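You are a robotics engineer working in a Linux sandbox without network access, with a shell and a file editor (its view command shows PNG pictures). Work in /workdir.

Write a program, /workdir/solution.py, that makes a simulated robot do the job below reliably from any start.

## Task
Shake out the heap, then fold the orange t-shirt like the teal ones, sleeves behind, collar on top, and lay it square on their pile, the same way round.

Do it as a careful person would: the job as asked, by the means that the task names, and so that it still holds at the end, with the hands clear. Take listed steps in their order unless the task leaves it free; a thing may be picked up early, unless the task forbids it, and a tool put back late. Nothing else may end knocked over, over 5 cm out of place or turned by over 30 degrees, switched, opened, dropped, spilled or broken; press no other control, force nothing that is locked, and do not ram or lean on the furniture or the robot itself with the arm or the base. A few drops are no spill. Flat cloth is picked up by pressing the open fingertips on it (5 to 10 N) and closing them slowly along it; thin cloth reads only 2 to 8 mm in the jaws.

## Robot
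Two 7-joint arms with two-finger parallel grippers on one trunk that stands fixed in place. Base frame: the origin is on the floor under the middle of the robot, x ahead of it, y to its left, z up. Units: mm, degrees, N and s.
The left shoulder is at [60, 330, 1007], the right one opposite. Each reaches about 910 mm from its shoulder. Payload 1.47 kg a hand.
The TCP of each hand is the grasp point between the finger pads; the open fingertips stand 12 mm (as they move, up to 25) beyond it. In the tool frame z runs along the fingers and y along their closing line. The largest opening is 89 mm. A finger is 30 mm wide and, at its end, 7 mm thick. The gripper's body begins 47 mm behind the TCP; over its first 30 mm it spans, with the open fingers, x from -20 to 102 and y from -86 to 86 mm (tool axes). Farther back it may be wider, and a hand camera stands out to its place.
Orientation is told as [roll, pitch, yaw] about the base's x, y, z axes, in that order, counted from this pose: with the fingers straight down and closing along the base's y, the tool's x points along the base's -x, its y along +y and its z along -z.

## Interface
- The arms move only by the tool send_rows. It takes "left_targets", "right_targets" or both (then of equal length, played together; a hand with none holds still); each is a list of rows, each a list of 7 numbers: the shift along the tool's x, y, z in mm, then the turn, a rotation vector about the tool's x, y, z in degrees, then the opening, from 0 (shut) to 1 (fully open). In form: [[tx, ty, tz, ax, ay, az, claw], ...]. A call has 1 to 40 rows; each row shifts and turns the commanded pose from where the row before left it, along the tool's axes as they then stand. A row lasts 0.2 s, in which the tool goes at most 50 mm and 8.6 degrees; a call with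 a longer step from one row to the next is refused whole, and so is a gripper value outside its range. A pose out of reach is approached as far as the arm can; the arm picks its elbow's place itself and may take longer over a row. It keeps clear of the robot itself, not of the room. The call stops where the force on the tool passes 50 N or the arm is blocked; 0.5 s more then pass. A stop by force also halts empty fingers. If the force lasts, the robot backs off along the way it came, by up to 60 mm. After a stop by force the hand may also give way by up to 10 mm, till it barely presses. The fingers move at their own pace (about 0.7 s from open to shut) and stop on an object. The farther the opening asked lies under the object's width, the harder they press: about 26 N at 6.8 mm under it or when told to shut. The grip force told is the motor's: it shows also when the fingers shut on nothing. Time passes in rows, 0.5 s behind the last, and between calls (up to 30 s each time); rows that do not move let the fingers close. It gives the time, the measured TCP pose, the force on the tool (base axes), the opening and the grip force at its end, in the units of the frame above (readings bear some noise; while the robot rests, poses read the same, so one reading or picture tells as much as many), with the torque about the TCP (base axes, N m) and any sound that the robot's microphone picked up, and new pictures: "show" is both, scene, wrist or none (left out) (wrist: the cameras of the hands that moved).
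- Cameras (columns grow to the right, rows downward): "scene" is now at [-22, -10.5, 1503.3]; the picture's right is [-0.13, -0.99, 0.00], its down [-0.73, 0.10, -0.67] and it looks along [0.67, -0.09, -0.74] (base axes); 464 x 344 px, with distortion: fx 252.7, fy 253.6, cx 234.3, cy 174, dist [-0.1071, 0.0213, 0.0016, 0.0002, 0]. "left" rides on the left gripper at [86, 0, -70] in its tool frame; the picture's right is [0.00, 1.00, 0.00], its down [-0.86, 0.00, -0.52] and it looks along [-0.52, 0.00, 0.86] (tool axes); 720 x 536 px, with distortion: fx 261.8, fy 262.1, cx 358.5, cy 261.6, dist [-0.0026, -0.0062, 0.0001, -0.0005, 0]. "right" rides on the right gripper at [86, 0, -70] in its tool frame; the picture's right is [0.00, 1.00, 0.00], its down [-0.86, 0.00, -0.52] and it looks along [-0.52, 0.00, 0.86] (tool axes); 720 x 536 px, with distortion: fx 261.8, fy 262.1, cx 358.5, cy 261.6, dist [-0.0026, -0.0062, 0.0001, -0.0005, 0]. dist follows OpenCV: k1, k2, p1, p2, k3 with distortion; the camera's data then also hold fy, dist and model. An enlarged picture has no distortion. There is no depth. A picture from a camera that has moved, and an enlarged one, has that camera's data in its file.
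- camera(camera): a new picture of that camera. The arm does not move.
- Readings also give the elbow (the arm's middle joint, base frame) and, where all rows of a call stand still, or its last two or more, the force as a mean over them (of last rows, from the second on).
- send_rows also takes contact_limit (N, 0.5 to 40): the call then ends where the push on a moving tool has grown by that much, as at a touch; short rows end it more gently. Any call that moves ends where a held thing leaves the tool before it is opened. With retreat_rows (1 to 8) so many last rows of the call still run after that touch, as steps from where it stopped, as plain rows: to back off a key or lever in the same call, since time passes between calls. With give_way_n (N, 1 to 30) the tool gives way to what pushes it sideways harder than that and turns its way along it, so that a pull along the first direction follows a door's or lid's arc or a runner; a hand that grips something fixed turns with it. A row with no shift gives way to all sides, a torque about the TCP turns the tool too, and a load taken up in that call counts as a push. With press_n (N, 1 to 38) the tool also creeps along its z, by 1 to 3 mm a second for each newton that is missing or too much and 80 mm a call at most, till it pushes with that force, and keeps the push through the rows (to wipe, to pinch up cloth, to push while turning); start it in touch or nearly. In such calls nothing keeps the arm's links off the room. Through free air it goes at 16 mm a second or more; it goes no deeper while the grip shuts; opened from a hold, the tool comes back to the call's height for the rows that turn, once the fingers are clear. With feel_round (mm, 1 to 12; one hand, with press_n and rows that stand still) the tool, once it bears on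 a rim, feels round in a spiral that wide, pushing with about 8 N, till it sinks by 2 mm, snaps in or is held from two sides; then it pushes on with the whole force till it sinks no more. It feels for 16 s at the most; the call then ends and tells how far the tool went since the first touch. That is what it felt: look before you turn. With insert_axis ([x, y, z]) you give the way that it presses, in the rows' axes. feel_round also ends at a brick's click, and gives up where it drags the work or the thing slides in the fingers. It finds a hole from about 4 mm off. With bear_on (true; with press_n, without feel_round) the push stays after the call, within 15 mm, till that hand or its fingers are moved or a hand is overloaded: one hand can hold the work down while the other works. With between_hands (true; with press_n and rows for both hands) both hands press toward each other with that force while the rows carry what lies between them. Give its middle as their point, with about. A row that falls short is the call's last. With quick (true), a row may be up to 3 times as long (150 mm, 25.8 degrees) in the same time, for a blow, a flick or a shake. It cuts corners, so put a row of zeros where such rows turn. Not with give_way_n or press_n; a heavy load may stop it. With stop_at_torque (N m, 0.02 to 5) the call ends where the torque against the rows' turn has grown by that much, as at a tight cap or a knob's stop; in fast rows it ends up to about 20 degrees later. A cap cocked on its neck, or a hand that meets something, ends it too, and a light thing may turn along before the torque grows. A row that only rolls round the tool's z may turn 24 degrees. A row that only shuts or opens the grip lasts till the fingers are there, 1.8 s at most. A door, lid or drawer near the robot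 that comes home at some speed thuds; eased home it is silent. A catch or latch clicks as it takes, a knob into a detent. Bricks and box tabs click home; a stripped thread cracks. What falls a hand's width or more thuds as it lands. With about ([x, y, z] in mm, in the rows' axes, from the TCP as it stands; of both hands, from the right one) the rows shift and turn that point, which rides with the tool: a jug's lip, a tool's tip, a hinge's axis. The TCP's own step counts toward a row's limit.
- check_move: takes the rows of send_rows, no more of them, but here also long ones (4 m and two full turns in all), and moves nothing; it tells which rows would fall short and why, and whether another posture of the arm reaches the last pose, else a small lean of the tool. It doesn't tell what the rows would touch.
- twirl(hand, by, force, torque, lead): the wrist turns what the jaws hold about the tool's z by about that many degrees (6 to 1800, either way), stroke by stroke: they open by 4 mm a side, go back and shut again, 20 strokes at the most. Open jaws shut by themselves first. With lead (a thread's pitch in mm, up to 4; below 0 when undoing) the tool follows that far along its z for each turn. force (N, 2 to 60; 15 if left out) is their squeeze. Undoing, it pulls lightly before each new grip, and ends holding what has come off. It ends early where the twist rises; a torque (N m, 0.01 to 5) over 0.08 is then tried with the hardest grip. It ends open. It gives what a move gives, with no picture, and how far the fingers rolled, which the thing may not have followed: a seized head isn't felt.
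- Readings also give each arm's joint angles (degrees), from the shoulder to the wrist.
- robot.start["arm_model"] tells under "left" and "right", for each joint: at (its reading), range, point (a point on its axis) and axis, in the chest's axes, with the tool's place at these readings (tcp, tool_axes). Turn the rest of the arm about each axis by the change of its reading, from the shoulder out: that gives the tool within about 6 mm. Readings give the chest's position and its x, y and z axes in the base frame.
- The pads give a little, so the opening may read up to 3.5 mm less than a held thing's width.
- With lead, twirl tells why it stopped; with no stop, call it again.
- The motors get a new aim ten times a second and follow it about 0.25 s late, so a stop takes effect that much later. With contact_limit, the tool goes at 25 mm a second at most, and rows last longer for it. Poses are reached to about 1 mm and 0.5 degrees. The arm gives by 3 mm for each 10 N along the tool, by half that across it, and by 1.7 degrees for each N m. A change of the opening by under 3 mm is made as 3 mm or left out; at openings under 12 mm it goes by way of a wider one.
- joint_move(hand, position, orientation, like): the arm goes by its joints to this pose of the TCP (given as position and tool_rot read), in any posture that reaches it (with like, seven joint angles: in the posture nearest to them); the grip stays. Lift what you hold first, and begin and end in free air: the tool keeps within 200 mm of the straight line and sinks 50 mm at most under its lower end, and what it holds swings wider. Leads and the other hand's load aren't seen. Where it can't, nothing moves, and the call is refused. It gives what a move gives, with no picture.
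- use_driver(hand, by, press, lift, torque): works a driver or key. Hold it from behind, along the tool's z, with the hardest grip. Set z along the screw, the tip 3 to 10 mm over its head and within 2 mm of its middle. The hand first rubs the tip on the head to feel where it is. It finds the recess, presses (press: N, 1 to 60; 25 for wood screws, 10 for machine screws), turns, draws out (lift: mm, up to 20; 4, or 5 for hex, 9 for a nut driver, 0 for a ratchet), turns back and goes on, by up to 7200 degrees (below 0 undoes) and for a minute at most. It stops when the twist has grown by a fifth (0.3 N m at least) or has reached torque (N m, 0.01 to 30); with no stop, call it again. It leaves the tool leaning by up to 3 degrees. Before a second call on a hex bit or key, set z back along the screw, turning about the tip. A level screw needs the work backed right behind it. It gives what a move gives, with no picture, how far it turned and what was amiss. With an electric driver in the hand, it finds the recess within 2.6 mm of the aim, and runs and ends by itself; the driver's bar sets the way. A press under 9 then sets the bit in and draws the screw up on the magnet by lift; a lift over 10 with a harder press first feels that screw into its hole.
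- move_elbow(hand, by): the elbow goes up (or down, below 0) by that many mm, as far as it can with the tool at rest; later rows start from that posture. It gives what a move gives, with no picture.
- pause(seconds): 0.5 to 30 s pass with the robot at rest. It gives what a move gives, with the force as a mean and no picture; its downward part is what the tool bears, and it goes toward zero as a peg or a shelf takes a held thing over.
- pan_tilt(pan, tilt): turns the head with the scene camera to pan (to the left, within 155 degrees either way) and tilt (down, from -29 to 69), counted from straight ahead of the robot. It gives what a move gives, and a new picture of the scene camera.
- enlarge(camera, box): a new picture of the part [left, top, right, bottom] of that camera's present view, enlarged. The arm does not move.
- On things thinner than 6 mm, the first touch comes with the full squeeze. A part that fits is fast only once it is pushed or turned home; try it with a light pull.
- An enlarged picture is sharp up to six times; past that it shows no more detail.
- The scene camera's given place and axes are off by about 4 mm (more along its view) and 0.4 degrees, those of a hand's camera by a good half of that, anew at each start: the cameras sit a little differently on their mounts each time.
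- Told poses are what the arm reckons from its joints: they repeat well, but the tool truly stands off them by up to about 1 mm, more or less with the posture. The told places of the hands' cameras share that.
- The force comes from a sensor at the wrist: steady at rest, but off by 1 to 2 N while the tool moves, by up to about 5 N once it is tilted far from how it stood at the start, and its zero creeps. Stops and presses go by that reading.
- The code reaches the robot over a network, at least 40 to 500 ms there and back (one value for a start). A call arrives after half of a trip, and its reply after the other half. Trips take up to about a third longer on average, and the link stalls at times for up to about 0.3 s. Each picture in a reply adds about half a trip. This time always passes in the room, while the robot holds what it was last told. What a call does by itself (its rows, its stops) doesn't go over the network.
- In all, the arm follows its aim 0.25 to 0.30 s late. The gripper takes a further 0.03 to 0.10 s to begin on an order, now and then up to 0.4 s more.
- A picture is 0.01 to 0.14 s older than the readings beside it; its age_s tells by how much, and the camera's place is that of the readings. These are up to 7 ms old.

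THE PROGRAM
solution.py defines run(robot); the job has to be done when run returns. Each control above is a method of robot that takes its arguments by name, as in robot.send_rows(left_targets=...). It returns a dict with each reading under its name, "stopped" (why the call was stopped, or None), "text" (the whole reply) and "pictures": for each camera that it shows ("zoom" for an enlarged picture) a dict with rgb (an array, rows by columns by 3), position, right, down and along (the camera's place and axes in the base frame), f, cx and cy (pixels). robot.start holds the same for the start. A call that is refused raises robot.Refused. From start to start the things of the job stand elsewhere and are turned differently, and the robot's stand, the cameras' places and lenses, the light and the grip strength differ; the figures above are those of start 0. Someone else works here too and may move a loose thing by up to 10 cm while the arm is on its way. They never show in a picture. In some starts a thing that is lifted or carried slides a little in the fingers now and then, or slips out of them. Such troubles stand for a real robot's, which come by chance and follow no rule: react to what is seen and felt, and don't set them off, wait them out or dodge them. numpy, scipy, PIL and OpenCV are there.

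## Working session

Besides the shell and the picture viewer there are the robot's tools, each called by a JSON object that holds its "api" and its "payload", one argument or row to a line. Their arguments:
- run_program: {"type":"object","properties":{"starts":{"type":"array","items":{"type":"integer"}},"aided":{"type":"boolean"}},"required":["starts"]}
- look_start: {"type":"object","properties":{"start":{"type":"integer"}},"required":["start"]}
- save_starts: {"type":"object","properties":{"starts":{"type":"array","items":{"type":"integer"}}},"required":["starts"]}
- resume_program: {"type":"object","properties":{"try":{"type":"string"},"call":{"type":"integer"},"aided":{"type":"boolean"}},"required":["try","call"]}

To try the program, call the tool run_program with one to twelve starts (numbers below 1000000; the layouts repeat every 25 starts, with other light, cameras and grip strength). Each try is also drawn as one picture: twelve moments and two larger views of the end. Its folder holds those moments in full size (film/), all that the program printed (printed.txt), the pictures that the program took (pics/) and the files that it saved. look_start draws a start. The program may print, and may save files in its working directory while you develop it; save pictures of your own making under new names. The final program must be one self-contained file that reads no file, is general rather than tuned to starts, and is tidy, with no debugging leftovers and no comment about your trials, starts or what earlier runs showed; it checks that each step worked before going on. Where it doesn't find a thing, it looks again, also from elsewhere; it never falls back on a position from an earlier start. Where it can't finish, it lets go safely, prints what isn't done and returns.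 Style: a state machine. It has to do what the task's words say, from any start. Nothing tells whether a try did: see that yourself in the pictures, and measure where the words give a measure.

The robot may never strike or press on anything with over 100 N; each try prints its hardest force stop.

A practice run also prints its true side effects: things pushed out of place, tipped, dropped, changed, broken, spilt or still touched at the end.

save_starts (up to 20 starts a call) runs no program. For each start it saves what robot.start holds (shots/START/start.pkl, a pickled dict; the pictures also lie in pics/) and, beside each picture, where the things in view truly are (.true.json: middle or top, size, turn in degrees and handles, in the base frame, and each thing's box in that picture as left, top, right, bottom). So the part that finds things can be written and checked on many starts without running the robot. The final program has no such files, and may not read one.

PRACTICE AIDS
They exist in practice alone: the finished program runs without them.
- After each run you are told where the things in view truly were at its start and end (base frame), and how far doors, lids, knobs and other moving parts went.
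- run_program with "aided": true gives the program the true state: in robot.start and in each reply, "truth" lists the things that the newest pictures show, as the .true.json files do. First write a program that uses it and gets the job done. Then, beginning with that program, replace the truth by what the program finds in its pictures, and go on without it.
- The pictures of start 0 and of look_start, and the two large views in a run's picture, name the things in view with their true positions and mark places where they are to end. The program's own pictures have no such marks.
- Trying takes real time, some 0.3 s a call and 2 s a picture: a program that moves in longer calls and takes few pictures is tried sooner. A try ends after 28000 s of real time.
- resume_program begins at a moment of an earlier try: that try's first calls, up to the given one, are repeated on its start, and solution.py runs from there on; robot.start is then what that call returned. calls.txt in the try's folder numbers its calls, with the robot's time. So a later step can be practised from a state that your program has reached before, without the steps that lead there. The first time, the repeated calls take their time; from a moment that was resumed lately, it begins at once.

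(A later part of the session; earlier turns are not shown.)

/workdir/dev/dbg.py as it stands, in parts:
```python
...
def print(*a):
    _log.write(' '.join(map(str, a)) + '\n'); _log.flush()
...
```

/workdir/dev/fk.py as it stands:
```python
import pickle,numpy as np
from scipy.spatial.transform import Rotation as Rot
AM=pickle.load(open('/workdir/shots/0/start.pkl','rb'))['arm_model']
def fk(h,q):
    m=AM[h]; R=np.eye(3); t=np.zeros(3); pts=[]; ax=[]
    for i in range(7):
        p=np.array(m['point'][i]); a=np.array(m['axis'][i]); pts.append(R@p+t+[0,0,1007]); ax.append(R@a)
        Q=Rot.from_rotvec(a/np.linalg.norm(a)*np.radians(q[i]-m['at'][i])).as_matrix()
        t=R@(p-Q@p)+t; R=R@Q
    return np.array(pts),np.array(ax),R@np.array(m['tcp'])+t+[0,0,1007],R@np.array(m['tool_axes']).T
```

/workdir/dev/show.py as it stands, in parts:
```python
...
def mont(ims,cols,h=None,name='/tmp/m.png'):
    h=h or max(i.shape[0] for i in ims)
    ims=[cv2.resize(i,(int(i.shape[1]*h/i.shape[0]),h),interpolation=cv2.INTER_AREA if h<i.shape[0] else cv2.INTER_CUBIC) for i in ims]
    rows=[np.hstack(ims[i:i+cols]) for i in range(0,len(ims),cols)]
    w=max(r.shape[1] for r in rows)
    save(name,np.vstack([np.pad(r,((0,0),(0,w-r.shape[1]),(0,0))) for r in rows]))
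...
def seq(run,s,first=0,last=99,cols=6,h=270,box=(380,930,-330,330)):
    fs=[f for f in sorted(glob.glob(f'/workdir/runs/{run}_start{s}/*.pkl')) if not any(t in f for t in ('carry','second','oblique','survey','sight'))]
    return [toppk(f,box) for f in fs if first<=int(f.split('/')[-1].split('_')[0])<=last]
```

View /workdir/runs/018_start53/film.png

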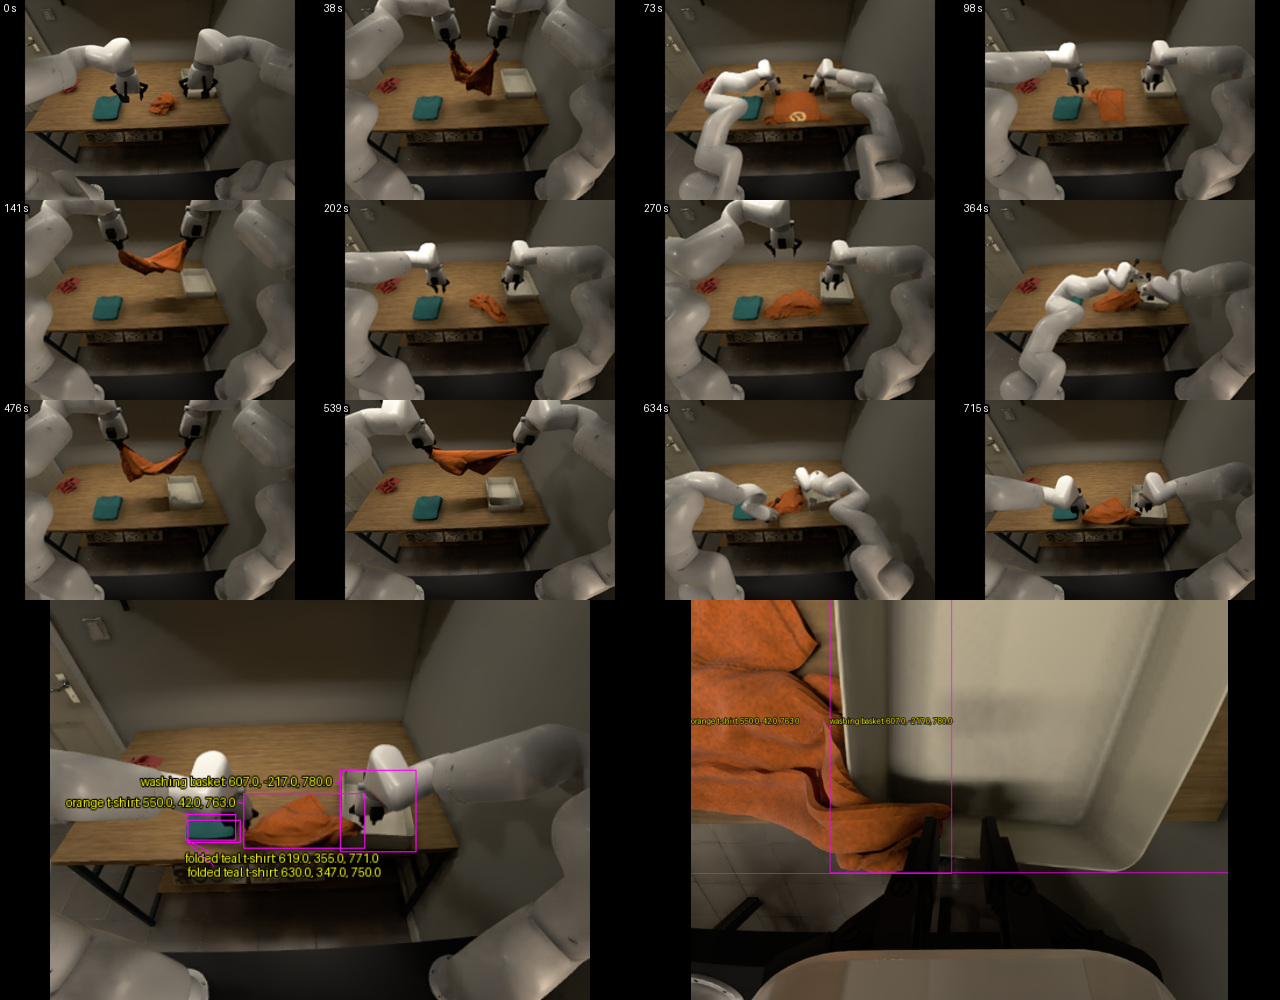

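```bash
cd /workdir/dev; python3 - <<'E'
from show import *
ims=seq('018',53,0,18,box=(380,1030,-500,330)); mont(ims,5,270)
E
grep -n -v "^     T\|still\|find_front" ../runs/018_start53/log.txt | sed -e 's/ e-\?[0-9]* q\[[^]]*\]//g' | awk 'NR>58 && NR<112' | cut -c1-210
```

```text
109:#47 pinch<take<spread t=110.0 w=459 l [537, -59, 754] op31.6 F[-1.9, 0.7, 5.8] | r [792, -63, 746] op31.9 F[-1.4, -0.6, 5.0]
111:#48 pinch<take<spread t=111.7 w=472 l [539, -47, 754] op5.3 F[-0.2, -2.1, 7.0] | r [794, -51, 746] op4.5 F[-0.4, -2.1, 7.4]
113:#49 lift_and_shake<spread t=113.2 w=481 l [542, -24, 868] op0.0 F[0.0, -0.1, -0.9] | r [780, -60, 864] op2.5 F[-0.6, -0.1, 0.0]
114:  !! ['stopped in row 3 (left hand): the held thing left the tool; the commanded pose is now the measured one']
116:spread: no cloth in the left hand
117:== recover table 740.6009519178283
118:#50 recover t=114.8 w=489 l [542, -24, 867] op36.1 F[0.1, -0.1, -0.8] | r [779, -60, 864] op2.5 F[-0.2, 0.2, -0.4]
120:#51 park<recover t=116.8 w=500 l [601, 220, 921] op36.1 F[-0.3, -0.3, -0.2] | r [779, -60, 864] op2.5 F[-0.3, 0.1, -0.2]
122:#52 recover t=118.7 w=510 l [601, 221, 921] op36.1 F[-0.1, -0.1, 0.0] | r [794, -52, 754] op2.5 F[0.0, -0.1, 0.4]
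124:#53 release<recover t=121.0 w=522 l [601, 221, 921] op36.1 F[0.0, -0.2, 0.1] | r [786, -51, 844] op39.5 F[-0.2, -0.4, 0.0]
126:== look table 740.6009519178283
127:#54 park<look t=122.8 w=524 l [601, 220, 921] op36.1 F[-0.1, -0.6, -0.2] | r [600, -220, 921] op39.5 F[0.1, -0.3, 0.4]
129:#55 park<look t=123.8 w=525 l [601, 220, 921] op36.1 F[0.0, -0.6, -0.3] | r [600, -220, 921] op39.5 F[0.0, -0.2, -0.1]
131:#56 pictures_from<pictures_from<overview t=126.0 w=527 l [610, 50, 1151] op88.8 F[0.0, -0.3, -0.9] | r [600, -220, 921] op39.5 F[0.0, -0.4, -0.2]
134:   find_hem None
135:== shake_out table 740.6009519178283
136:   find_ends [array([507.79, -49.22]), array([796.96, 182.14])]
137:#58 take<take_ends<shake_out t=130.3 w=534 l [808, 183, 873] op37.5 F[-0.1, -0.1, -0.9] | r [508, -50, 870] op35.6 F[0.0, -0.5, 0.1]
141:#59 pinch<take<take_ends t=133.4 w=542 l [806, 182, 752] op37.5 F[-0.4, -0.2, -0.7] | r [508, -49, 749] op35.6 F[-0.1, 0.0, 0.2]
143:#60 pinch<take<take_ends<shake_out t=134.7 w=552 l [809, 182, 746] op37.5 F[-0.9, 0.1, 2.6] | r [508, -48, 744] op36.1 F[-1.3, -0.5, 5.0]
145:#61 pinch<take<take_ends<shake_out t=136.8 w=572 l [811, 176, 747] op4.8 F[-0.1, 0.4, 6.4] | r [509, -42, 745] op6.7 F[-0.3, -2.0, 7.0]
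147:#62 lift_and_shake<shake_out t=140.8 w=605 l [619, 166, 1192] op4.5 F[-0.3, -0.3, -0.7] | r [618, -168, 1196] op3.6 F[-0.1, 0.0, -0.3]
149:#63 lift_and_shake<shake_out t=144.1 w=632 l [619, 219, 1192] op4.5 F[0.3, -2.1, -0.8] | r [618, -222, 1195] op3.6 F[-0.4, 1.6, -0.5]
151:#64 lift_and_shake<shake_out t=146.0 w=647 l [620, 217, 1281] op4.5 F[-0.3, -1.1, -1.2] | r [621, -217, 1281] op3.6 F[0.0, 1.0, -0.5]
153:#65 lift_and_shake<shake_out t=148.3 w=666 l [620, 218, 1180] op4.5 F[0.1, -1.6, -0.7] | r [619, -217, 1181] op3.6 F[-0.4, 1.2, 0.1]
155:   find_hanging Hanging(depth=134.0, middle=-28.930379746835442, print_seen=False)
156:#66 draw_out<shake_out t=153.3 w=705 l [660, 220, 764] op4.5 F[0.3, -1.6, -0.8] | r [684, -211, 813] op3.6 F[-1.7, 0.9, 3.2]
157:  !! ['stopped in row 20 (right hand): the force on the tool passed its limit at 55 N (the readings are from after the stop); the commanded pose is now the measured one']
159:shake_out: stopped in row 20 (right hand): the force on the tool passed its limit at 55 N (the readings are from after the stop); the commanded pose is now the measured one
160:== recover table 740.6009519178283
161:#67 recover t=160.7 w=775 l [508, 209, 754] op4.5 F[0.2, -0.3, -0.1] | r [508, -191, 754] op3.6 F[0.1, -0.1, 0.4]
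163:#68 release<recover t=162.9 w=791 l [499, 209, 844] op39.5 F[0.0, 0.0, 0.1] | r [500, -190, 845] op39.5 F[-0.4, -0.3, 0.3]
165:== look table 740.6009519178283
166:#69 park<look t=164.6 w=793 l [499, 209, 844] op39.5 F[0.0, -0.2, -0.3] | r [600, -220, 920] op39.5 F[-0.2, -0.2, -0.1]
168:#70 park<look t=166.2 w=794 l [600, 220, 921] op39.5 F[0.1, -0.3, -0.5] | r [600, -221, 920] op39.5 F[-0.3, -0.2, 0.0]
170:#71 pictures_from<pictures_from<overview t=168.5 w=797 l [610, 50, 1150] op88.8 F[-0.4, 0.1, -0.7] | r [600, -221, 920] op39.5 F[-0.3, -0.2, 0.3]
172:== fetch table 740.6009519178283
173:#73 pictures_from<pictures_from<closeup t=170.9 w=801 l [465, 0, 1031] op88.8 F[0.0, -0.4, -0.9] | r [600, -220, 920] op39.5 F[0.1, -0.5, -0.3]
175:#75 park<fetch t=174.1 w=804 l [600, 219, 921] op88.8 F[-0.1, 0.0, -0.4] | r [600, -220, 920] op39.5 F[-0.1, -0.1, 0.1]
177:#76 park<fetch t=175.1 w=805 l [600, 219, 920] op88.8 F[-0.3, 0.0, -0.4] | r [600, -220, 920] op39.5 F[-0.1, -0.1, -0.1]
179:#77 take<fetch t=177.0 w=808 l [600, 219, 920] op88.8 F[-0.3, -0.6, -0.5] | r [568, -14, 850] op35.6 F[-0.2, -0.1, 0.0]
182:#78 pinch<take<fetch t=178.9 w=812 l [600, 219, 921] op88.8 F[-0.2, -0.6, -0.5] | r [570, -15, 770] op35.6 F[0.0, -0.1, -0.1]
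184:#79 pinch<take<fetch t=180.3 w=818 l [600, 219, 921] op88.8 F[-0.2, -0.6, -0.5] | r [569, -16, 760] op35.6 F[-0.2, -0.1, -0.1]
186:#80 pinch<take<fetch t=181.6 w=823 l [600, 219, 921] op88.8 F[-0.2, -0.6, -0.4] | r [569, -15, 751] op35.6 F[0.0, -0.1, 0.0]
188:#81 pinch<take<fetch t=182.9 w=832 l [600, 219, 921] op88.8 F[-0.2, -0.7, -0.3] | r [570, -15, 744] op35.6 F[-1.0, -0.5, 3.4]
190:#82 pinch<take<fetch t=184.9 w=847 l [600, 219, 921] op88.8 F[-0.2, -0.6, -0.4] | r [571, -10, 744] op2.0 F[-0.2, -1.9, 6.5]
192:#83 fetch t=187.4 w=867 l [600, 219, 921] op88.8 F[-0.2, -0.7, -0.4] | r [569, -9, 989] op2.0 F[0.0, 0.0, -0.7]
194:== recover table 740.6009519178283
195:#84 recover t=189.5 w=874 l [600, 220, 920] op35.6 F[0.1, -0.4, 0.0] | r [569, -9, 989] op2.0 F[0.1, -0.3, -0.4]
197:#85 park<recover t=190.5 w=878 l [600, 220, 920] op35.6 F[0.1, -0.4, -0.2] | r [569, -9, 989] op2.0 F[0.1, -0.1, -0.5]
199:#86 recover t=197.8 w=922 l [600, 220, 920] op35.6 F[0.1, -0.6, -0.3] | r [508, -176, 756] op2.0 F[-0.1, -0.1, 1.2]
201:#87 release<recover t=199.9 w=935 l [600, 220, 920] op35.6 F[-0.2, -0.7, -0.4] | r [499, -176, 846] op39.5 F[-0.2, -0.2, -0.1]
203:== look table 740.6009519178283
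```

View /tmp/m.png

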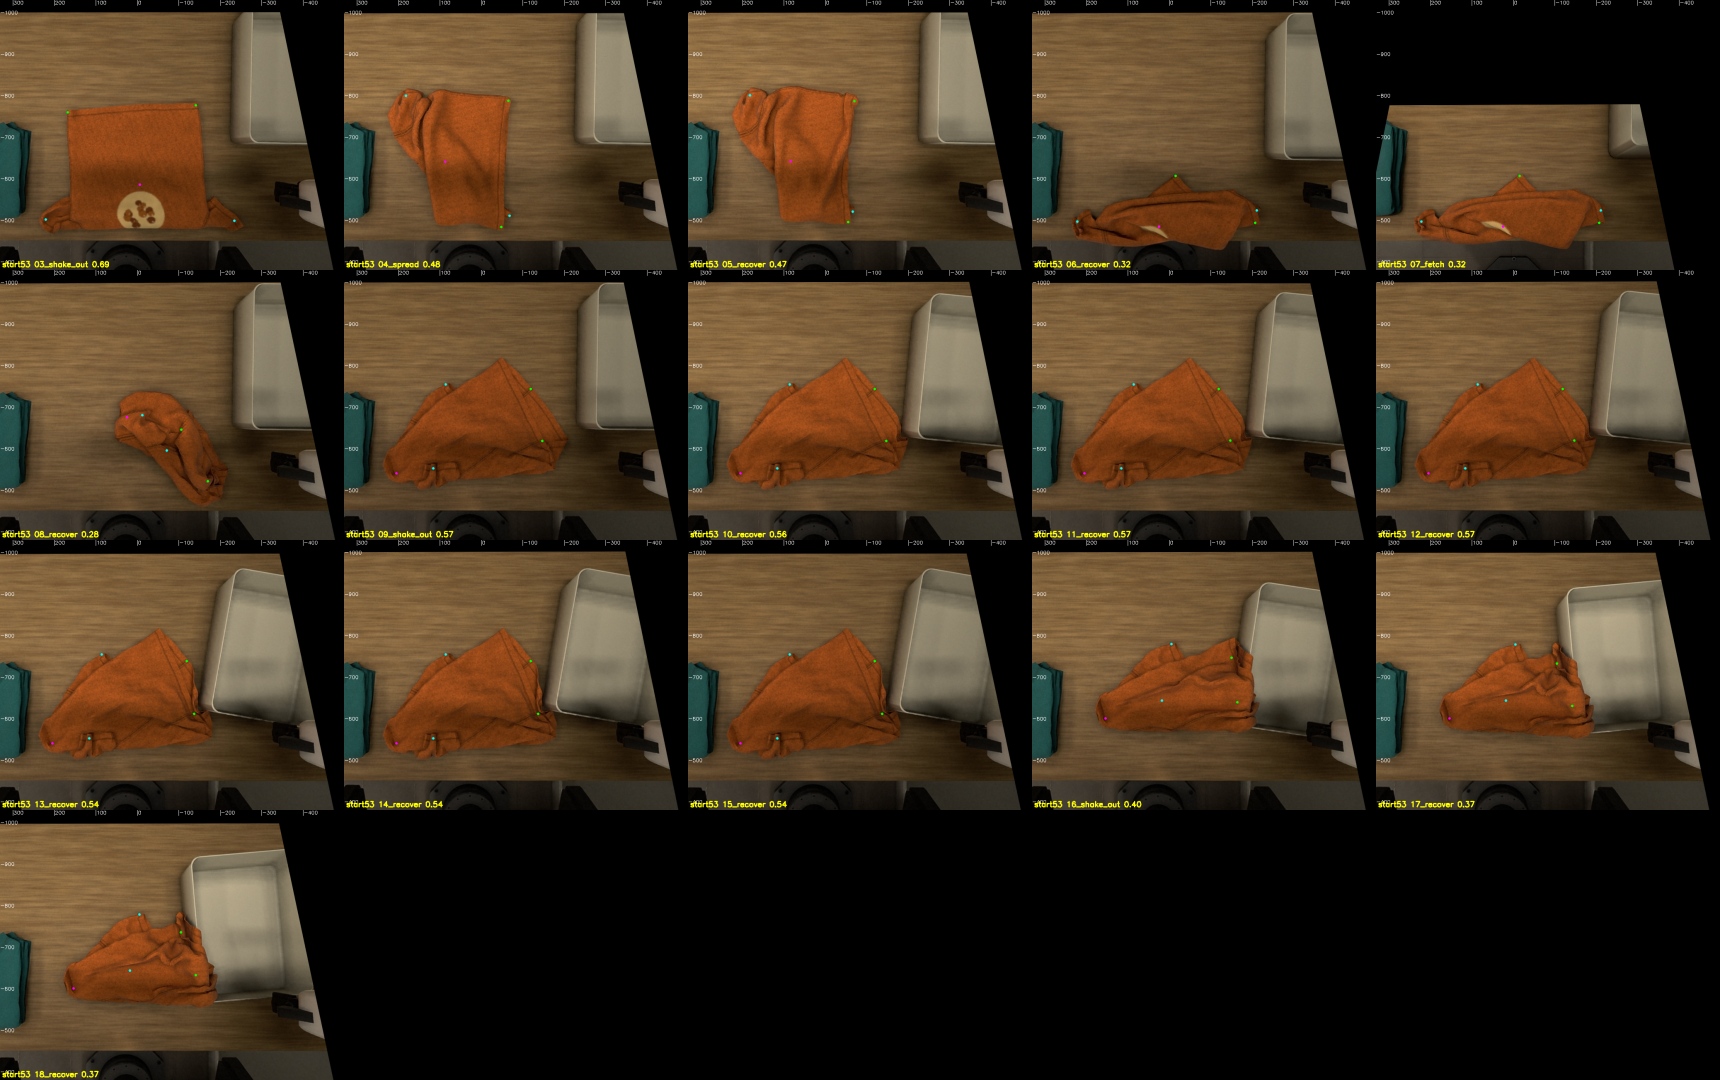

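```bash
cd /workdir/dev; cat > /tmp/ctx.sh <<'E'
#!/bin/sh
# usage: ctx.sh run_start pattern before after nth
grep -v "^     T\|still\|find_front" /workdir/runs/$1/log.txt | sed -e 's/ e-\?[0-9]* q\(\[[^]]*\]\)/ QQ\1/g' -e 's/ w=[0-9]*//' | grep -m${5:-1} -B$3 -A$4 "$2" | tail -$(($3+$4+1)) | if [ -n "$Q" ]; then cat; else sed 's/ QQ\[[^]]*\]//g'; fi | cut -c1-260
E
chmod +x /tmp/ctx.sh; /tmp/ctx.sh 018_start53 "spread: stopped in row 3" 5 0; echo; Q=1 /tmp/ctx.sh 018_start60 "forearm leant on something, up to 13" 6 8; echo;  /tmp/ctx.sh 018_start61 "tuck: no cloth" 9 0; Q=1 /tmp/ctx.sh 018_start61 "recover: stopped" 12 8
```

```text
   find_hem Hem(corners=[array([ 633.04, -196.86]), array([804.28, -57.29])], inward=array([-0.63,  0.77]))
== spread table 740.6009519178283
#107 take<spread t=245.3 l [813, -55, 817] op30.8 F[-0.9, 0.5, -2.0] | r [635, -195, 811] op33.9 F[2.0, -0.5, 5.8]
#108 pinch<take<spread t=247.3 l [797, -60, 790] op30.8 F[-0.6, -0.7, -1.8] | r [640, -192, 797] op30.5 F[-0.2, -1.1, 2.6]
  !! ['stopped in row 3 (right hand): the force on the tool passed its limit at 50 N (the readings are from after the stop); the commanded pose is now the measured one']
spread: stopped in row 3 (right hand): the force on the tool passed its limit at 50 N (the readings are from after the stop); the commanded pose is now the measured one

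#254 pictures_from<pictures_from<overview t=636.9 l [610, 50, 1148] op88.8 F[0.8, -1.3, -0.5] QQ[24, 18, 8, 64, -12, 82, 32] | r [600, -220, 920] op40.0 F[0.7, -0.4, 0.2] QQ[9, 16, 2, 99, 0, 64, 12]
   find_hem None
== shake_out table 739.5004950002817
   find_ends [array([ 451.69, -135.65]), array([786.32,  69.62])]
#256 take<take_ends<shake_out t=641.8 l [798, 69, 876] op37.2 F[0.3, -1.4, 0.2] QQ[20, 54, 2, 52, -11, 53, 26] | r [464, -137, 879] op36.0 F[0.7, -0.4, 0.1] QQ[-10, -17, 37, 155, -48, 8, 74]
#257 pinch<take<take_ends t=644.6 l [796, 70, 752] op37.2 F[0.0, -1.4, 0.8] QQ[20, 65, 1, 53, -11, 44, 27] | r [457, -135, 757] op36.0 F[0.5, 0.2, -0.2] QQ[-41, 24, 69, 148, -115, 37, 126]
  !! ['the right forearm leant on something, up to 13 N']
#258 pinch<take<take_ends<shake_out t=646.0 l [799, 70, 748] op37.2 F[-0.5, -1.3, 4.0] QQ[20, 66, 1, 51, -11, 44, 27] | r [461, -134, 754] op36.0 F[0.5, -0.6, 0.1] QQ[-39, 25, 67, 147, -116, 39, 126]
  !! ['the right forearm leant on something, up to 45 N', 'hardest press of base, trunk or arm so far: 45 N']
#259 pinch<take<take_ends<shake_out t=648.0 l [799, 70, 748] op37.2 F[0.6, -0.9, 2.1] QQ[20, 66, 1, 52, -11, 43, 27] | r [464, -133, 755] op36.0 F[0.6, -0.6, 0.2] QQ[-39, 25, 67, 147, -116, 39, 126]
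  !! ['the right forearm leant on something, up to 56 N', 'hardest press of base, trunk or arm so far: 54 N', 'stopped in row 2 (right hand): the arm was blocked (forearm on something outside); the commanded pose is now the measured one']
#260 pinch<take<take_ends<shake_out t=649.4 l [800, 69, 747] op37.6 F[-0.8, -1.4, 4.2] QQ[20, 67, 2, 50, -11, 44, 27] | r [468, -132, 752] op36.0 F[0.6, -0.6, 0.4] QQ[-37, 27, 65, 146, -118, 40, 126]
  !! ['the right forearm leant on something, up to 42 N', 'hardest press of base, trunk or arm so far: 54 N']
#261 pinch<take<take_ends<shake_out t=651.8 l [802, 67, 747] op37.2 F[0.0, -0.8, 2.6] QQ[19, 67, 2, 50, -11, 44, 27] | r [472, -128, 753] op36.0 F[0.3, -0.8, -0.3] QQ[-36, 27, 65, 146, -118, 41, 126]
  !! ['the right forearm leant on something, up to 63 N', 'hardest press of base, trunk or arm so far: 61 N', 'stopped in row 3 (right hand): the arm was blocked (forearm on something outside); the commanded pose is now the measured one']

#99 park<look t=241.5 l [858, 91, 841] op26.1 F[-0.1, 0.1, 0.5] | r [600, -220, 915] op26.1 F[0.0, 0.1, 0.3]
#100 park<look t=243.9 l [600, 219, 914] op26.1 F[-0.2, -0.1, 0.2] | r [600, -220, 915] op26.1 F[0.1, -0.1, 0.3]
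#101 pictures_from<pictures_from<overview t=246.8 l [610, 51, 1143] op88.4 F[0.2, -0.3, 0.1] | r [600, -220, 914] op26.1 F[-0.3, -0.4, 0.4]
   strip [-86, -88, -90, -90, -90, -92, -92, -92, -93, -94, -99, -95, -93] [94, 92, 90, 89, 88, 85, 84, 83, 81, 82, 84, 83, 83]
== tuck table 734.3
#103 take<tuck t=251.0 l [472, -83, 809] op31.7 F[-0.2, 0.0, 0.0] | r [862, -78, 808] op31.7 F[-0.6, 0.3, -1.5]
#104 pinch<take<tuck t=253.3 l [465, -84, 752] op31.7 F[-0.3, -0.1, 2.1] | r [856, -79, 751] op31.7 F[-1.3, 0.2, -0.9]
#105 pinch<take<tuck t=254.5 l [467, -84, 751] op31.7 F[-1.7, 0.3, 5.8] | r [861, -78, 750] op31.7 F[-2.8, -0.3, 3.1]
#106 pinch<take<tuck t=256.1 l [468, -77, 750] op0.0 F[-0.8, -0.8, 5.3] | r [864, -72, 750] op3.6 F[-2.9, -1.0, 5.5]
tuck: no cloth in the left hand
#141 pinch<take<tuck t=321.2 l [489, -105, 751] op30.7 F[0.3, 0.1, 1.3] QQ[65, 35, -14, 110, -58, 27, 111] | r [871, -74, 753] op32.0 F[-1.4, -0.5, 0.9] QQ[23, 72, -10, 53, -8, 15, 27]
#142 pinch<take<tuck t=322.4 l [490, -106, 751] op30.7 F[-1.5, 0.7, 6.2] QQ[65, 35, -14, 110, -58, 27, 110] | r [874, -73, 753] op32.0 F[-2.1, -0.1, 2.6] QQ[23, 73, -10, 51, -8, 15, 26]
#143 pinch<take<tuck t=323.6 l [490, -106, 751] op30.7 F[-1.6, 0.9, 7.5] QQ[65, 35, -14, 109, -58, 27, 110] | r [876, -72, 752] op32.3 F[-2.5, 0.3, 3.6] QQ[23, 74, -10, 50, -8, 16, 26]
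#144 pinch<take<tuck t=325.2 l [492, -99, 750] op0.0 F[0.1, 0.4, 5.9] QQ[65, 35, -15, 111, -59, 26, 112] | r [878, -66, 753] op4.3 F[-2.2, -1.1, 5.8] QQ[23, 75, -10, 47, -8, 17, 27]
tuck: no cloth in the left hand
== recover table 734.3
#145 recover t=326.5 l [492, -99, 751] op17.5 F[0.3, -0.4, 2.4] QQ[65, 35, -15, 111, -59, 26, 112] | r [878, -66, 753] op4.3 F[-2.4, -1.0, 6.1] QQ[23, 75, -10, 47, -8, 17, 27]
  !! ['left hand out of reach, approached as far as the arm can: row 1 (row 1: the arm would meet the other arm; short by 21.0 mm and 0.0 degrees)']
#146 recover t=327.9 l [492, -99, 751] op35.6 F[0.1, 0.0, 1.7] QQ[65, 35, -15, 111, -59, 26, 112] | r [878, -66, 753] op2.6 F[-2.0, 0.3, 5.5] QQ[24, 76, -11, 46, -8, 18, 27]
  !! ['left hand out of reach, approached as far as the arm can: row 1 (row 1: the arm would meet the other arm; short by 48.0 mm and 0.0 degrees)']
#147 park<recover t=328.7 l [492, -99, 751] op36.0 F[0.2, 0.5, 0.6] QQ[65, 35, -15, 111, -59, 26, 112] | r [878, -65, 753] op2.6 F[-0.7, 0.0, 0.2] QQ[24, 75, -11, 47, -8, 17, 27]
  !! ['stopped (left hand): the arm was blocked (arm near the other arm); the commanded pose is now the measured one']
recover: stopped (left hand): the arm was blocked (arm near the other arm); the commanded pose is now the measured one
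== recover table 734.3
#148 recover t=329.5 l [492, -99, 751] op36.0 F[0.1, 0.4, 0.5] QQ[65, 35, -15, 111, -59, 26, 112] | r [878, -65, 753] op2.6 F[-0.7, 0.2, 0.3] QQ[24, 75, -11, 47, -8, 17, 27]
  !! ['left hand out of reach, approached as far as the arm can: row 1 (row 1: the arm would meet the other arm; short by 33.0 mm and 9.0 degrees)']
#149 recover t=330.3 l [492, -99, 751] op36.0 F[-0.1, 0.3, 0.6] QQ[65, 35, -15, 111, -59, 26, 112] | r [878, -65, 753] op2.6 F[-0.6, 0.2, 0.3] QQ[24, 75, -11, 47, -8, 17, 27]
  !! ['left hand out of reach, approached as far as the arm can: row 1 (row 1: the arm would meet the other arm; short by 50.0 mm and 9.0 degrees)']
#150 park<recover t=331.1 l [492, -99, 751] op35.6 F[0.1, 0.4, 0.4] QQ[65, 35, -15, 111, -59, 26, 112] | r [878, -65, 754] op2.6 F[-0.6, 0.0, -0.1] QQ[24, 75, -11, 47, -8, 17, 27]
  !! ['stopped (left hand): the arm was blocked (arm near the other arm); the commanded pose is now the measured one']
recover: stopped (left hand): the arm was blocked (arm near the other arm); the commanded pose is now the measured one
```

```bash
cd /workdir/dev; python3 - <<'E'
from show import *
ims=seq('018',61,0,40,box=(380,960,-300,300)); mont(ims[:24],8,220)
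E
```

```text
(no output)
```

View /tmp/m.png

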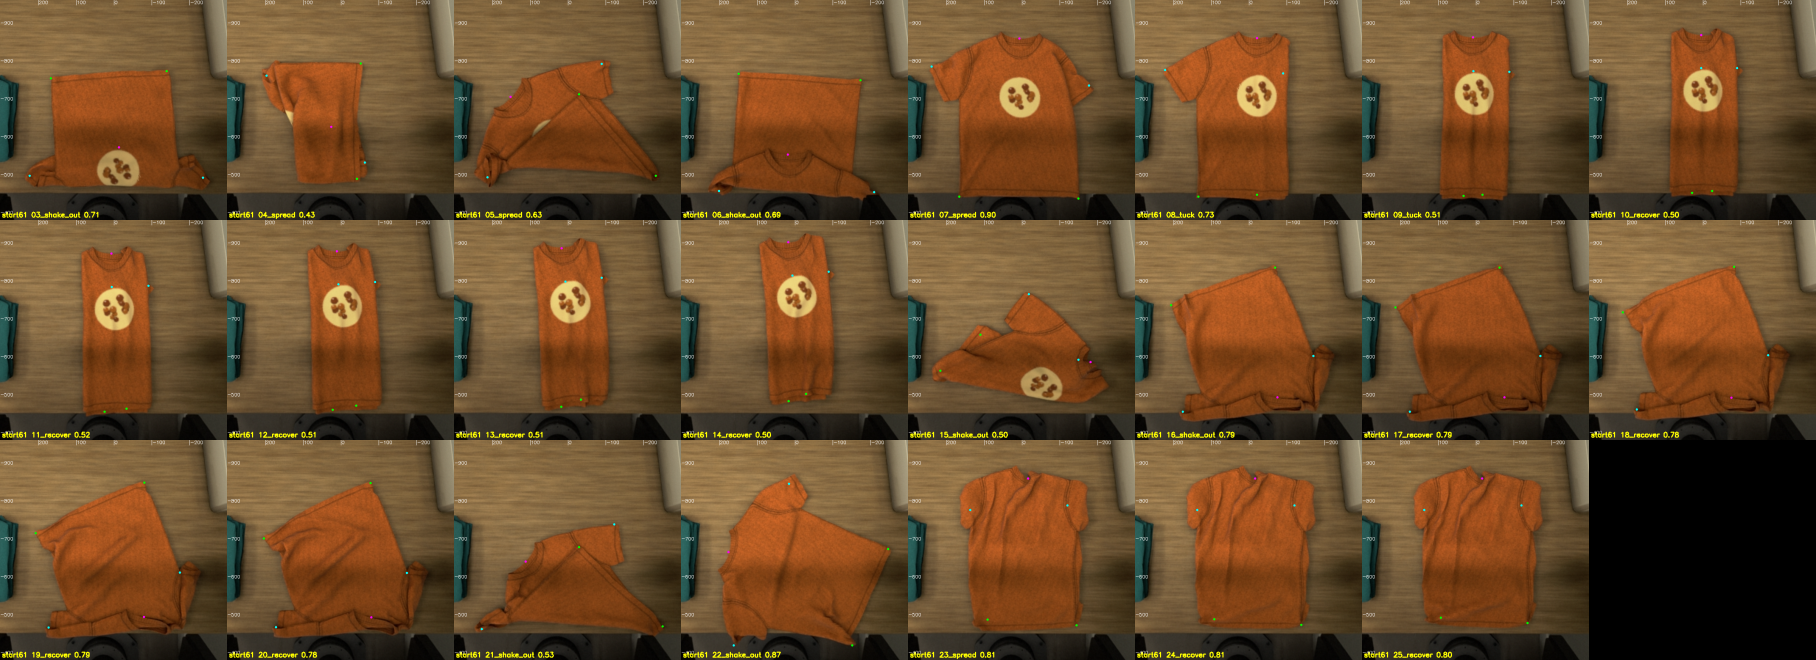

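```bash
cd /workdir/dev; python3 - <<'E'
from show import *
ims=seq('018',52,4,4,box=(380,900,-260,300))+seq('018',51,4,4,box=(380,900,-260,300))+seq('018',54,4,4,box=(380,900,-260,300))+seq('018',56,4,4,box=(380,900,-260,300))+seq('018',59,5,17,box=(380,900,-260,300))[:12]+seq('018',60,8,24,box=(380,900,-260,300))[:16]
mont(ims,8,210)
E
/tmp/ctx.sh 018_start61 "lift_and_shake<shake_out" 8 0; /tmp/ctx.sh 018_start61 "found nothing" 6 0;  /tmp/ctx.sh 018_start61 "spread: no cloth in the right" 7 0 1; /tmp/ctx.sh 018_start61 "spread: no cloth in the right" 7 0 4; cat ik.py | head -50
```

```text
#9 pinch<take<take_ends t=19.2 l [541, 211, 919] op37.3 F[0.1, 0.0, 0.2] | r [699, -149, 744] op37.0 F[-0.7, 0.2, 5.7]
#10 pinch<take<take_ends<shake_out t=20.4 l [541, 211, 919] op37.3 F[0.2, 0.0, 0.0] | r [699, -149, 743] op37.0 F[-1.2, 0.5, 7.0]
#11 pinch<take<take_ends<shake_out t=22.2 l [541, 211, 919] op37.3 F[0.3, -0.2, -0.1] | r [700, -142, 743] op2.3 F[0.1, 0.9, 6.3]
#12 take_ends<shake_out t=24.2 l [541, 211, 919] op37.3 F[0.1, -0.2, 0.1] | r [655, -165, 765] op2.3 F[-0.3, 0.2, 0.3]
#13 take<take_ends<shake_out t=25.7 l [585, 38, 862] op37.3 F[-0.2, -0.1, 0.4] | r [655, -164, 765] op2.3 F[-0.1, 0.1, 0.1]
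#14 pinch<take<take_ends t=27.7 l [584, 37, 743] op37.6 F[-1.2, 0.1, 5.8] | r [655, -164, 765] op2.3 F[-0.2, 0.1, -0.1]
#15 pinch<take<take_ends<shake_out t=28.9 l [584, 37, 743] op37.6 F[-0.5, -0.4, 6.1] | r [655, -164, 765] op2.3 F[-0.1, 0.2, -0.3]
#16 pinch<take<take_ends<shake_out t=30.7 l [585, 30, 743] op3.3 F[0.0, 0.7, 7.7] | r [655, -164, 765] op2.3 F[-0.1, 0.1, -0.2]
#17 lift_and_shake<shake_out t=33.9 l [618, 106, 1189] op2.6 F[0.0, 0.4, 0.2] | r [620, -105, 1195] op2.3 F[-0.4, 0.6, -1.3]
#213 pinch<take<spread t=451.4 l [744, 189, 742] op31.4 F[-1.8, 0.3, 6.4] | r [856, -37, 768] op32.0 F[0.7, 1.6, -2.3]
  !! ['right hand out of reach, approached as far as the arm can: row 1 (row 1: the arm is stretched; short by 0.0 mm and 0.0 degrees)', 'hardest press of base, trunk or arm so far: 40 N']
#214 pinch<take<spread t=452.2 l [744, 189, 742] op31.4 F[-1.7, 0.3, 6.8] | r [856, -37, 768] op32.0 F[0.7, 1.6, -2.2]
  !! ['right hand out of reach, approached as far as the arm can: row 1 (row 1: the arm is stretched; short by 0.0 mm and 0.0 degrees)', 'hardest press of base, trunk or arm so far: 40 N']
#215 pinch<take<spread t=453.0 l [744, 189, 742] op31.7 F[-1.8, 0.4, 7.6] | r [856, -35, 767] op32.0 F[0.5, 1.6, -2.0]
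  !! ['right hand out of reach, approached as far as the arm can: row 1 (row 1: the arm is stretched; short by 0.0 mm and 0.0 degrees)', 'hardest press of base, trunk or arm so far: 40 N']
spread: the fingers found nothing to press on
  !! ['hardest press of base, trunk or arm so far: 40 N']
#224 pinch<take<spread t=471.0 l [736, 195, 743] op30.7 F[0.0, -0.1, -0.2] | r [825, -47, 761] op32.0 F[-4.6, 0.9, 5.4]
  !! ['hardest press of base, trunk or arm so far: 40 N']
#225 pinch<take<spread t=472.1 l [736, 194, 742] op31.4 F[-0.9, -0.2, 6.6] | r [826, -48, 761] op32.0 F[-4.9, 0.7, 5.7]
  !! ['hardest press of base, trunk or arm so far: 40 N']
#226 pinch<take<spread t=473.7 l [724, 190, 742] op2.3 F[1.6, 0.4, 5.8] | r [819, -57, 760] op0.0 F[-1.7, 1.5, 9.4]
  !! ['hardest press of base, trunk or arm so far: 40 N']
spread: no cloth in the right hand
  !! ['hardest press of base, trunk or arm so far: 40 N']
#303 pinch<take<spread t=647.1 l [470, 117, 744] op31.4 F[-0.3, 0.3, 2.2] | r [511, -160, 743] op31.7 F[0.1, 0.1, 3.3]
  !! ['hardest press of base, trunk or arm so far: 40 N']
#304 pinch<take<spread t=648.2 l [472, 117, 742] op31.7 F[0.0, 1.4, 6.1] | r [512, -160, 743] op32.0 F[0.2, -0.5, 5.8]
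  !! ['hardest press of base, trunk or arm so far: 40 N']
#305 pinch<take<spread t=649.8 l [485, 118, 743] op3.3 F[-1.9, 0.0, 7.8] | r [526, -157, 743] op0.0 F[-2.1, -0.4, 8.1]
  !! ['hardest press of base, trunk or arm so far: 40 N']
spread: no cloth in the right hand
import sys; sys.path.insert(0,'/workdir/dev')
exec(open('/workdir/dev/core.py').read())
from fk import fk
from scipy.optimize import least_squares
def ik(h,p,ey=None,q0=None):
    R=axes(p); tcp=p[:3]-25*R[:,2]
    def res(q):
        pts,ax,t,T=fk(h,q); r=[*(t-tcp),*(Rotation.from_matrix(T@R.T).as_rotvec()*200)]
        r.append((pts[3][1]-ey)*.2 if ey is not None else (pts[3][2]-1400)*.01); return r
    s=least_squares(res,q0 if q0 is not None else [15,45,5,85,0,45,15+p[5]*-1]); return s.x,np.linalg.norm(s.fun[:6])
def segs(h,q):
    pts,ax,t,T=fk(h,q); j7=t-247*T[:,2]
    return [(pts[3],pts[4]),(pts[4],j7),(j7,t-60*T[:,2]),(pts[1],pts[3])]
def dist(ql,qr):
    s=np.linspace(0,1,25)[:,None]; A=[a+s*(b-a) for a,b in segs('left',ql)]; B=[a+s*(b-a) for a,b in segs('right',qr)]
    D=np.array([[cdist(a,b).min() for b in B] for a in A]); return round(D.min()),np.unravel_index(D.argmin(),D.shape)
if __name__=='__main__':
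    np.set_printoptions(precision=0,suppress=True,legacy='1.25')
    def case(name,l,le,r,re):
        l=in_reach('left',l); r=in_reach('right',r); ql,a=ik('left',l,le); qr,b=ik('right',r,re); print(name,dist(ql,qr),ql,qr,round(a),round(b),fk('left',ql)[0][3],fk('right',qr)[0][3])
    case('1 blocked',pose((481,-28),841,(20,0)),271,pose((848,-38),839,(35,0)),-183)
    case('10 ok',pose((475,-62),834,(20,0)),214,pose((851,-65),839,(35,0)),-230)
    case('10 blocked',pose((850,91),838,(31,0)),209,pose((472,78),838,(20,0)),-257)
    case('10 ok low',pose((850,90),756,(31,0)),206,pose((474,91),753,(20,0)),-226)
    for nl in (0,20,30,40):
      for y in (-75,-50):
        for z,dy in ((750,0),(810,0),(875,117)):
            case(f'R lean{nl} y{y} z{z}',pose((475,y+dy),z,(nl,0)),None,pose((860,y+dy),z,(35,0)),None)
```

View /tmp/m.png

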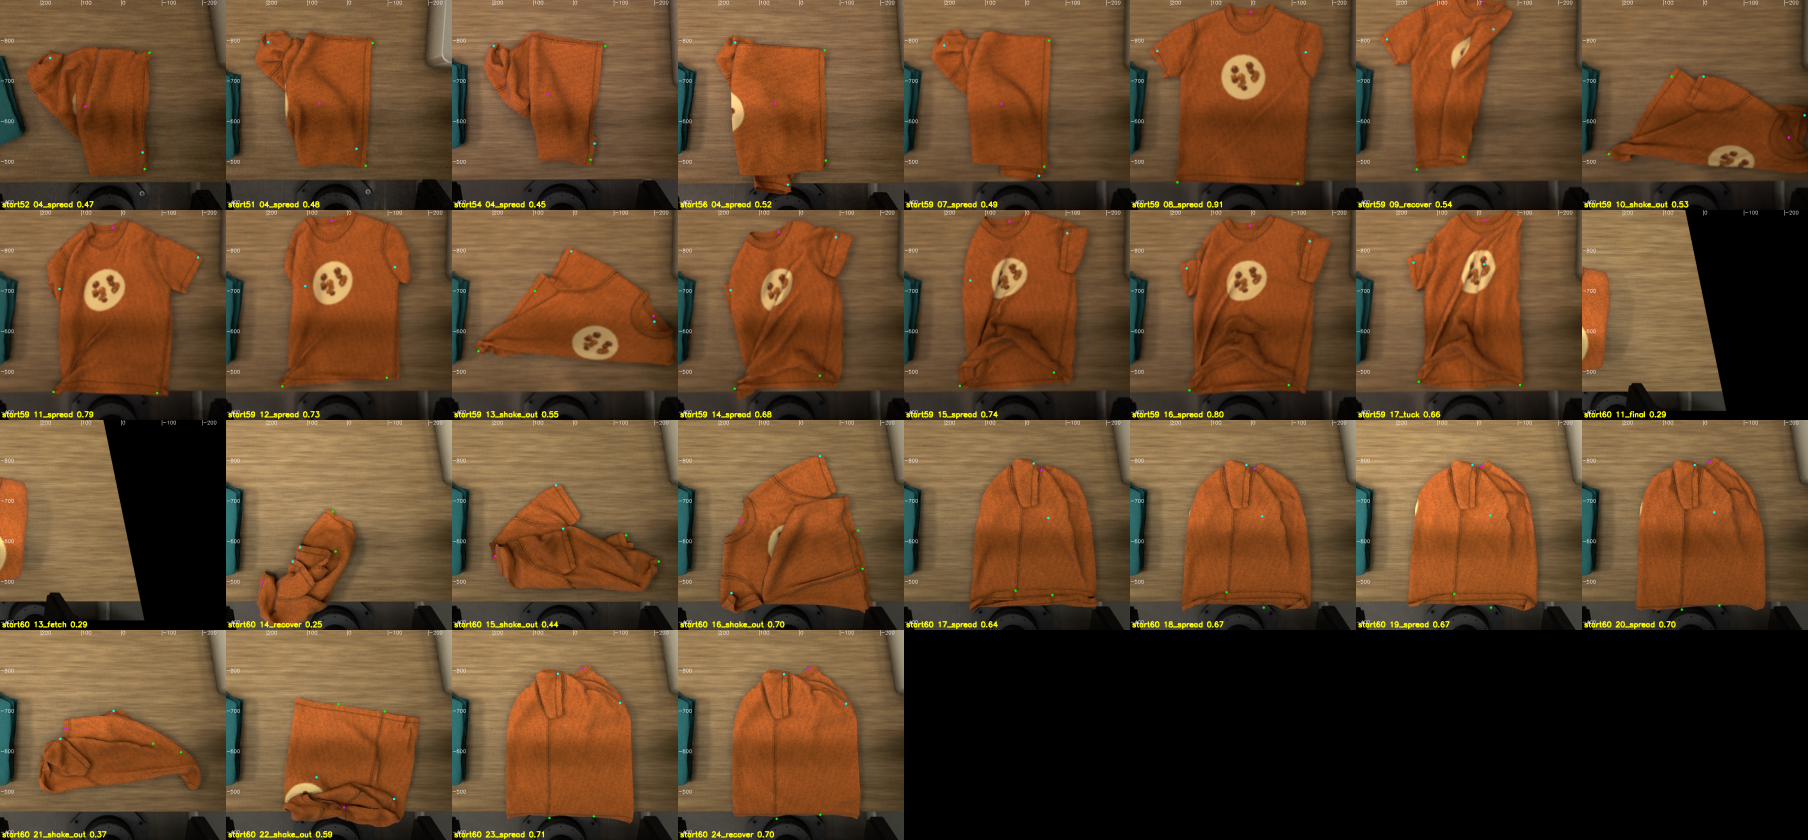

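```bash
cd /workdir/dev; python3 - <<'E'
import glob,re,numpy as np
print('shake-outs: half depth | nearest own corner to each hand (0,1 hem 2,3 sleeve) dist | next state')
rows=[]
for f in sorted(glob.glob('/workdir/runs/01[678]_start*/log.txt')):
    L=open(f).read().split('\n')
    for i,l in enumerate(L):
        if 'find_hanging' in l:
            j=max(k for k in range(i) if L[k].startswith('#'))
            if 'shake_out' not in L[j]: continue
            P=[np.array(eval(m)) for m in re.findall(r'[lr] (\[[^]]*\]) op',L[j])]
            T=[x for x in L[j+1:i] if x.startswith('     T')]
            if not T: continue
            C=np.array(eval(re.search(r'\[\[.*?\]\]',T[0]).group()))
            d=[np.linalg.norm(C-p,axis=1) for p in P]
            kind=''.join(sorted(('HHSS'[x.argmin()] if x.min()<45 else '-') for x in d))
            if kind=='SS' and d[0].argmin()==d[1].argmin(): kind='S-'
            nxt=[x.split()[1] for x in L[i:] if x.startswith('==') and x.split()[1]!='look'][:1]
            rows.append((kind,int(np.linalg.norm(P[0]-P[1])/2),int(float(re.search(r'depth=([\d.]+)',l).group(1))),(nxt+['?'])[0][:2]))
for k in sorted(set(r[0] for r in rows)): print(k,' '.join('%d/%d%s'%(r[1],r[2],'*' if r[3]=='sp' else '') for r in sorted(rows) if r[0]==k))
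for f in sorted(glob.glob('/workdir/runs/018_start*/log.txt')):
    L=open(f).read().split('\n'); S=[]
    for l in L:
        if l.strip().startswith('strip'): S.append(eval(l.strip()[6:].replace('] [','],[')))
        if l.startswith('FINAL'):
            a,b=S[-1]; full=[s for s in S if s[0][3]<-130][-1]; print(f[23:25],[y-x for x,y in zip(a,b)][::2],'sleeves',min(full[0]),max(full[1]),re.search(r'w \d+ \d+',l).group(),re.search(r'own.*top',l).group())
E
```

```text
shake-outs: half depth | nearest own corner to each hand (0,1 hem 2,3 sleeve) dist | next state
-- 150/314* 155/302 157/178 158/386* 161/312* 163/244 168/170 185/292* 190/228 191/204* 194/230 194/264 199/306 210/190 219/152 223/152 232/150
-H 143/288 149/240 158/278* 175/312* 184/258 194/274* 201/322* 205/200 206/150 217/240 224/242* 227/224 229/216*
-S 131/318* 138/216 139/194 147/200 158/382* 162/384* 168/424* 169/404* 172/202 177/388 178/360 179/382 179/384 182/388 186/278 196/408 210/322
HS 162/410* 207/324 209/240 210/296 217/134 239/284 246/288 246/324
SS 191/280* 192/272* 193/268* 194/294* 195/292* 197/270* 197/276* 198/288* 198/350* 199/276* 199/282 202/282* 204/278* 208/360* 209/294* 209/296* 209/374* 210/320* 210/348* 211/264* 212/298* 212/360* 213/296 213/342* 214/328* 215/344* 216/276* 216/310* 216/346* 220/344* 222/348* 223/358* 227/310* 228/360* 231/276* 231/304* 232/298* 232/300* 233/292* 233/302* 233/308* 233/310* 233/324* 234/300* 234/312* 235/272* 235/286* 237/302* 238/308*
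50 [180, 180, 178, 177, 175, 178, 180] sleeves -225 205 w 177 190 own (57, 20) (43, -40) (43, -11) (34, 12) top
50 [184, 186, 182, 179, 175, 174, 177] sleeves -232 180 w 179 185 own (61, 37) (45, -58) (44, -1) (24, 17) top
51 [183, 181, 178, 178, 177, 182, 187] sleeves -182 200 w 173 210 own (61, 35) (40, -49) (22, -25) (25, 2) top
51 [187, 191, 183, 169, 172, 176, 177] sleeves -206 238 w 180 186 own (58, 49) (35, -48) (40, -15) (34, 21) top
52 [185, 180, 176, 173, 170, 169, 169] sleeves -192 198 w 166 221 own (72, 70) (32, -56) (34, -17) (50, 7) top
52 [191, 190, 191, 188, 182, 186, 158] sleeves -166 201 w 184 156 own (34, 88) (19, -63) (50, -58) (37, 54) top
54 [185, 188, 185, 184, 186, 189, 192] sleeves -176 174 w 187 211 own (72, 37) (48, -67) (59, -33) (36, 4) top
54 [180, 172, 169, 165, 164, 167, 172] sleeves -188 208 w 163 180 own (60, 57) (59, -43) (21, -7) (39, -8) top
55 [185, 183, 180, 177, 175, 176, 177] sleeves -217 228 w 170 197 own (84, 29) (47, -46) (51, -21) (38, 0) top
55 [182, 176, 173, 171, 169, 167, 166] sleeves -222 241 w 162 192 own (41, 40) (43, -41) (29, -23) (21, 10) top
55 [194, 187, 184, 179, 174, 171, 171] sleeves -187 178 w 185 190 own (59, 59) (58, -39) (44, -16) (49, 10) top
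56 [183, 181, 178, 177, 176, 179, 176] sleeves -186 236 w 177 212 own (72, 42) (26, -44) (30, -15) (42, 2) top
56 [192, 186, 180, 176, 170, 169, 171] sleeves -199 194 w 170 191 own (56, 41) (60, -50) (30, -5) (46, 16) top
56 [180, 177, 175, 171, 169, 170, 174] sleeves -187 217 w 171 192 own (63, 48) (56, -32) (31, 7) (39, 1) top
57 [188, 178, 175, 174, 173, 174, 173] sleeves -218 239 w 168 192 own (79, 55) (39, -64) (36, -47) (49, 7) top
57 [184, 183, 181, 178, 172, 175, 174] sleeves -222 212 w 180 192 own (50, 51) (41, -41) (28, -42) (45, -1) top
58 [182, 185, 182, 178, 174, 175, 179] sleeves -229 215 w 162 198 own (77, 67) (51, -50) (55, -12) (43, 18) top
58 [187, 182, 175, 172, 169, 172, 177] sleeves -234 235 w 172 190 own (72, 38) (66, -14) (28, 13) (38, -5) top
59 [199, 192, 186, 188, 182, 182, 184] sleeves -200 171 w 194 203 own (55, 63) (19, -93) (35, -39) (43, 15) top
60 [183, 181, 173, 171, 168, 170, 173] sleeves -208 228 w 169 202 own (80, 76) (64, -40) (46, 3) (35, -28) top
```

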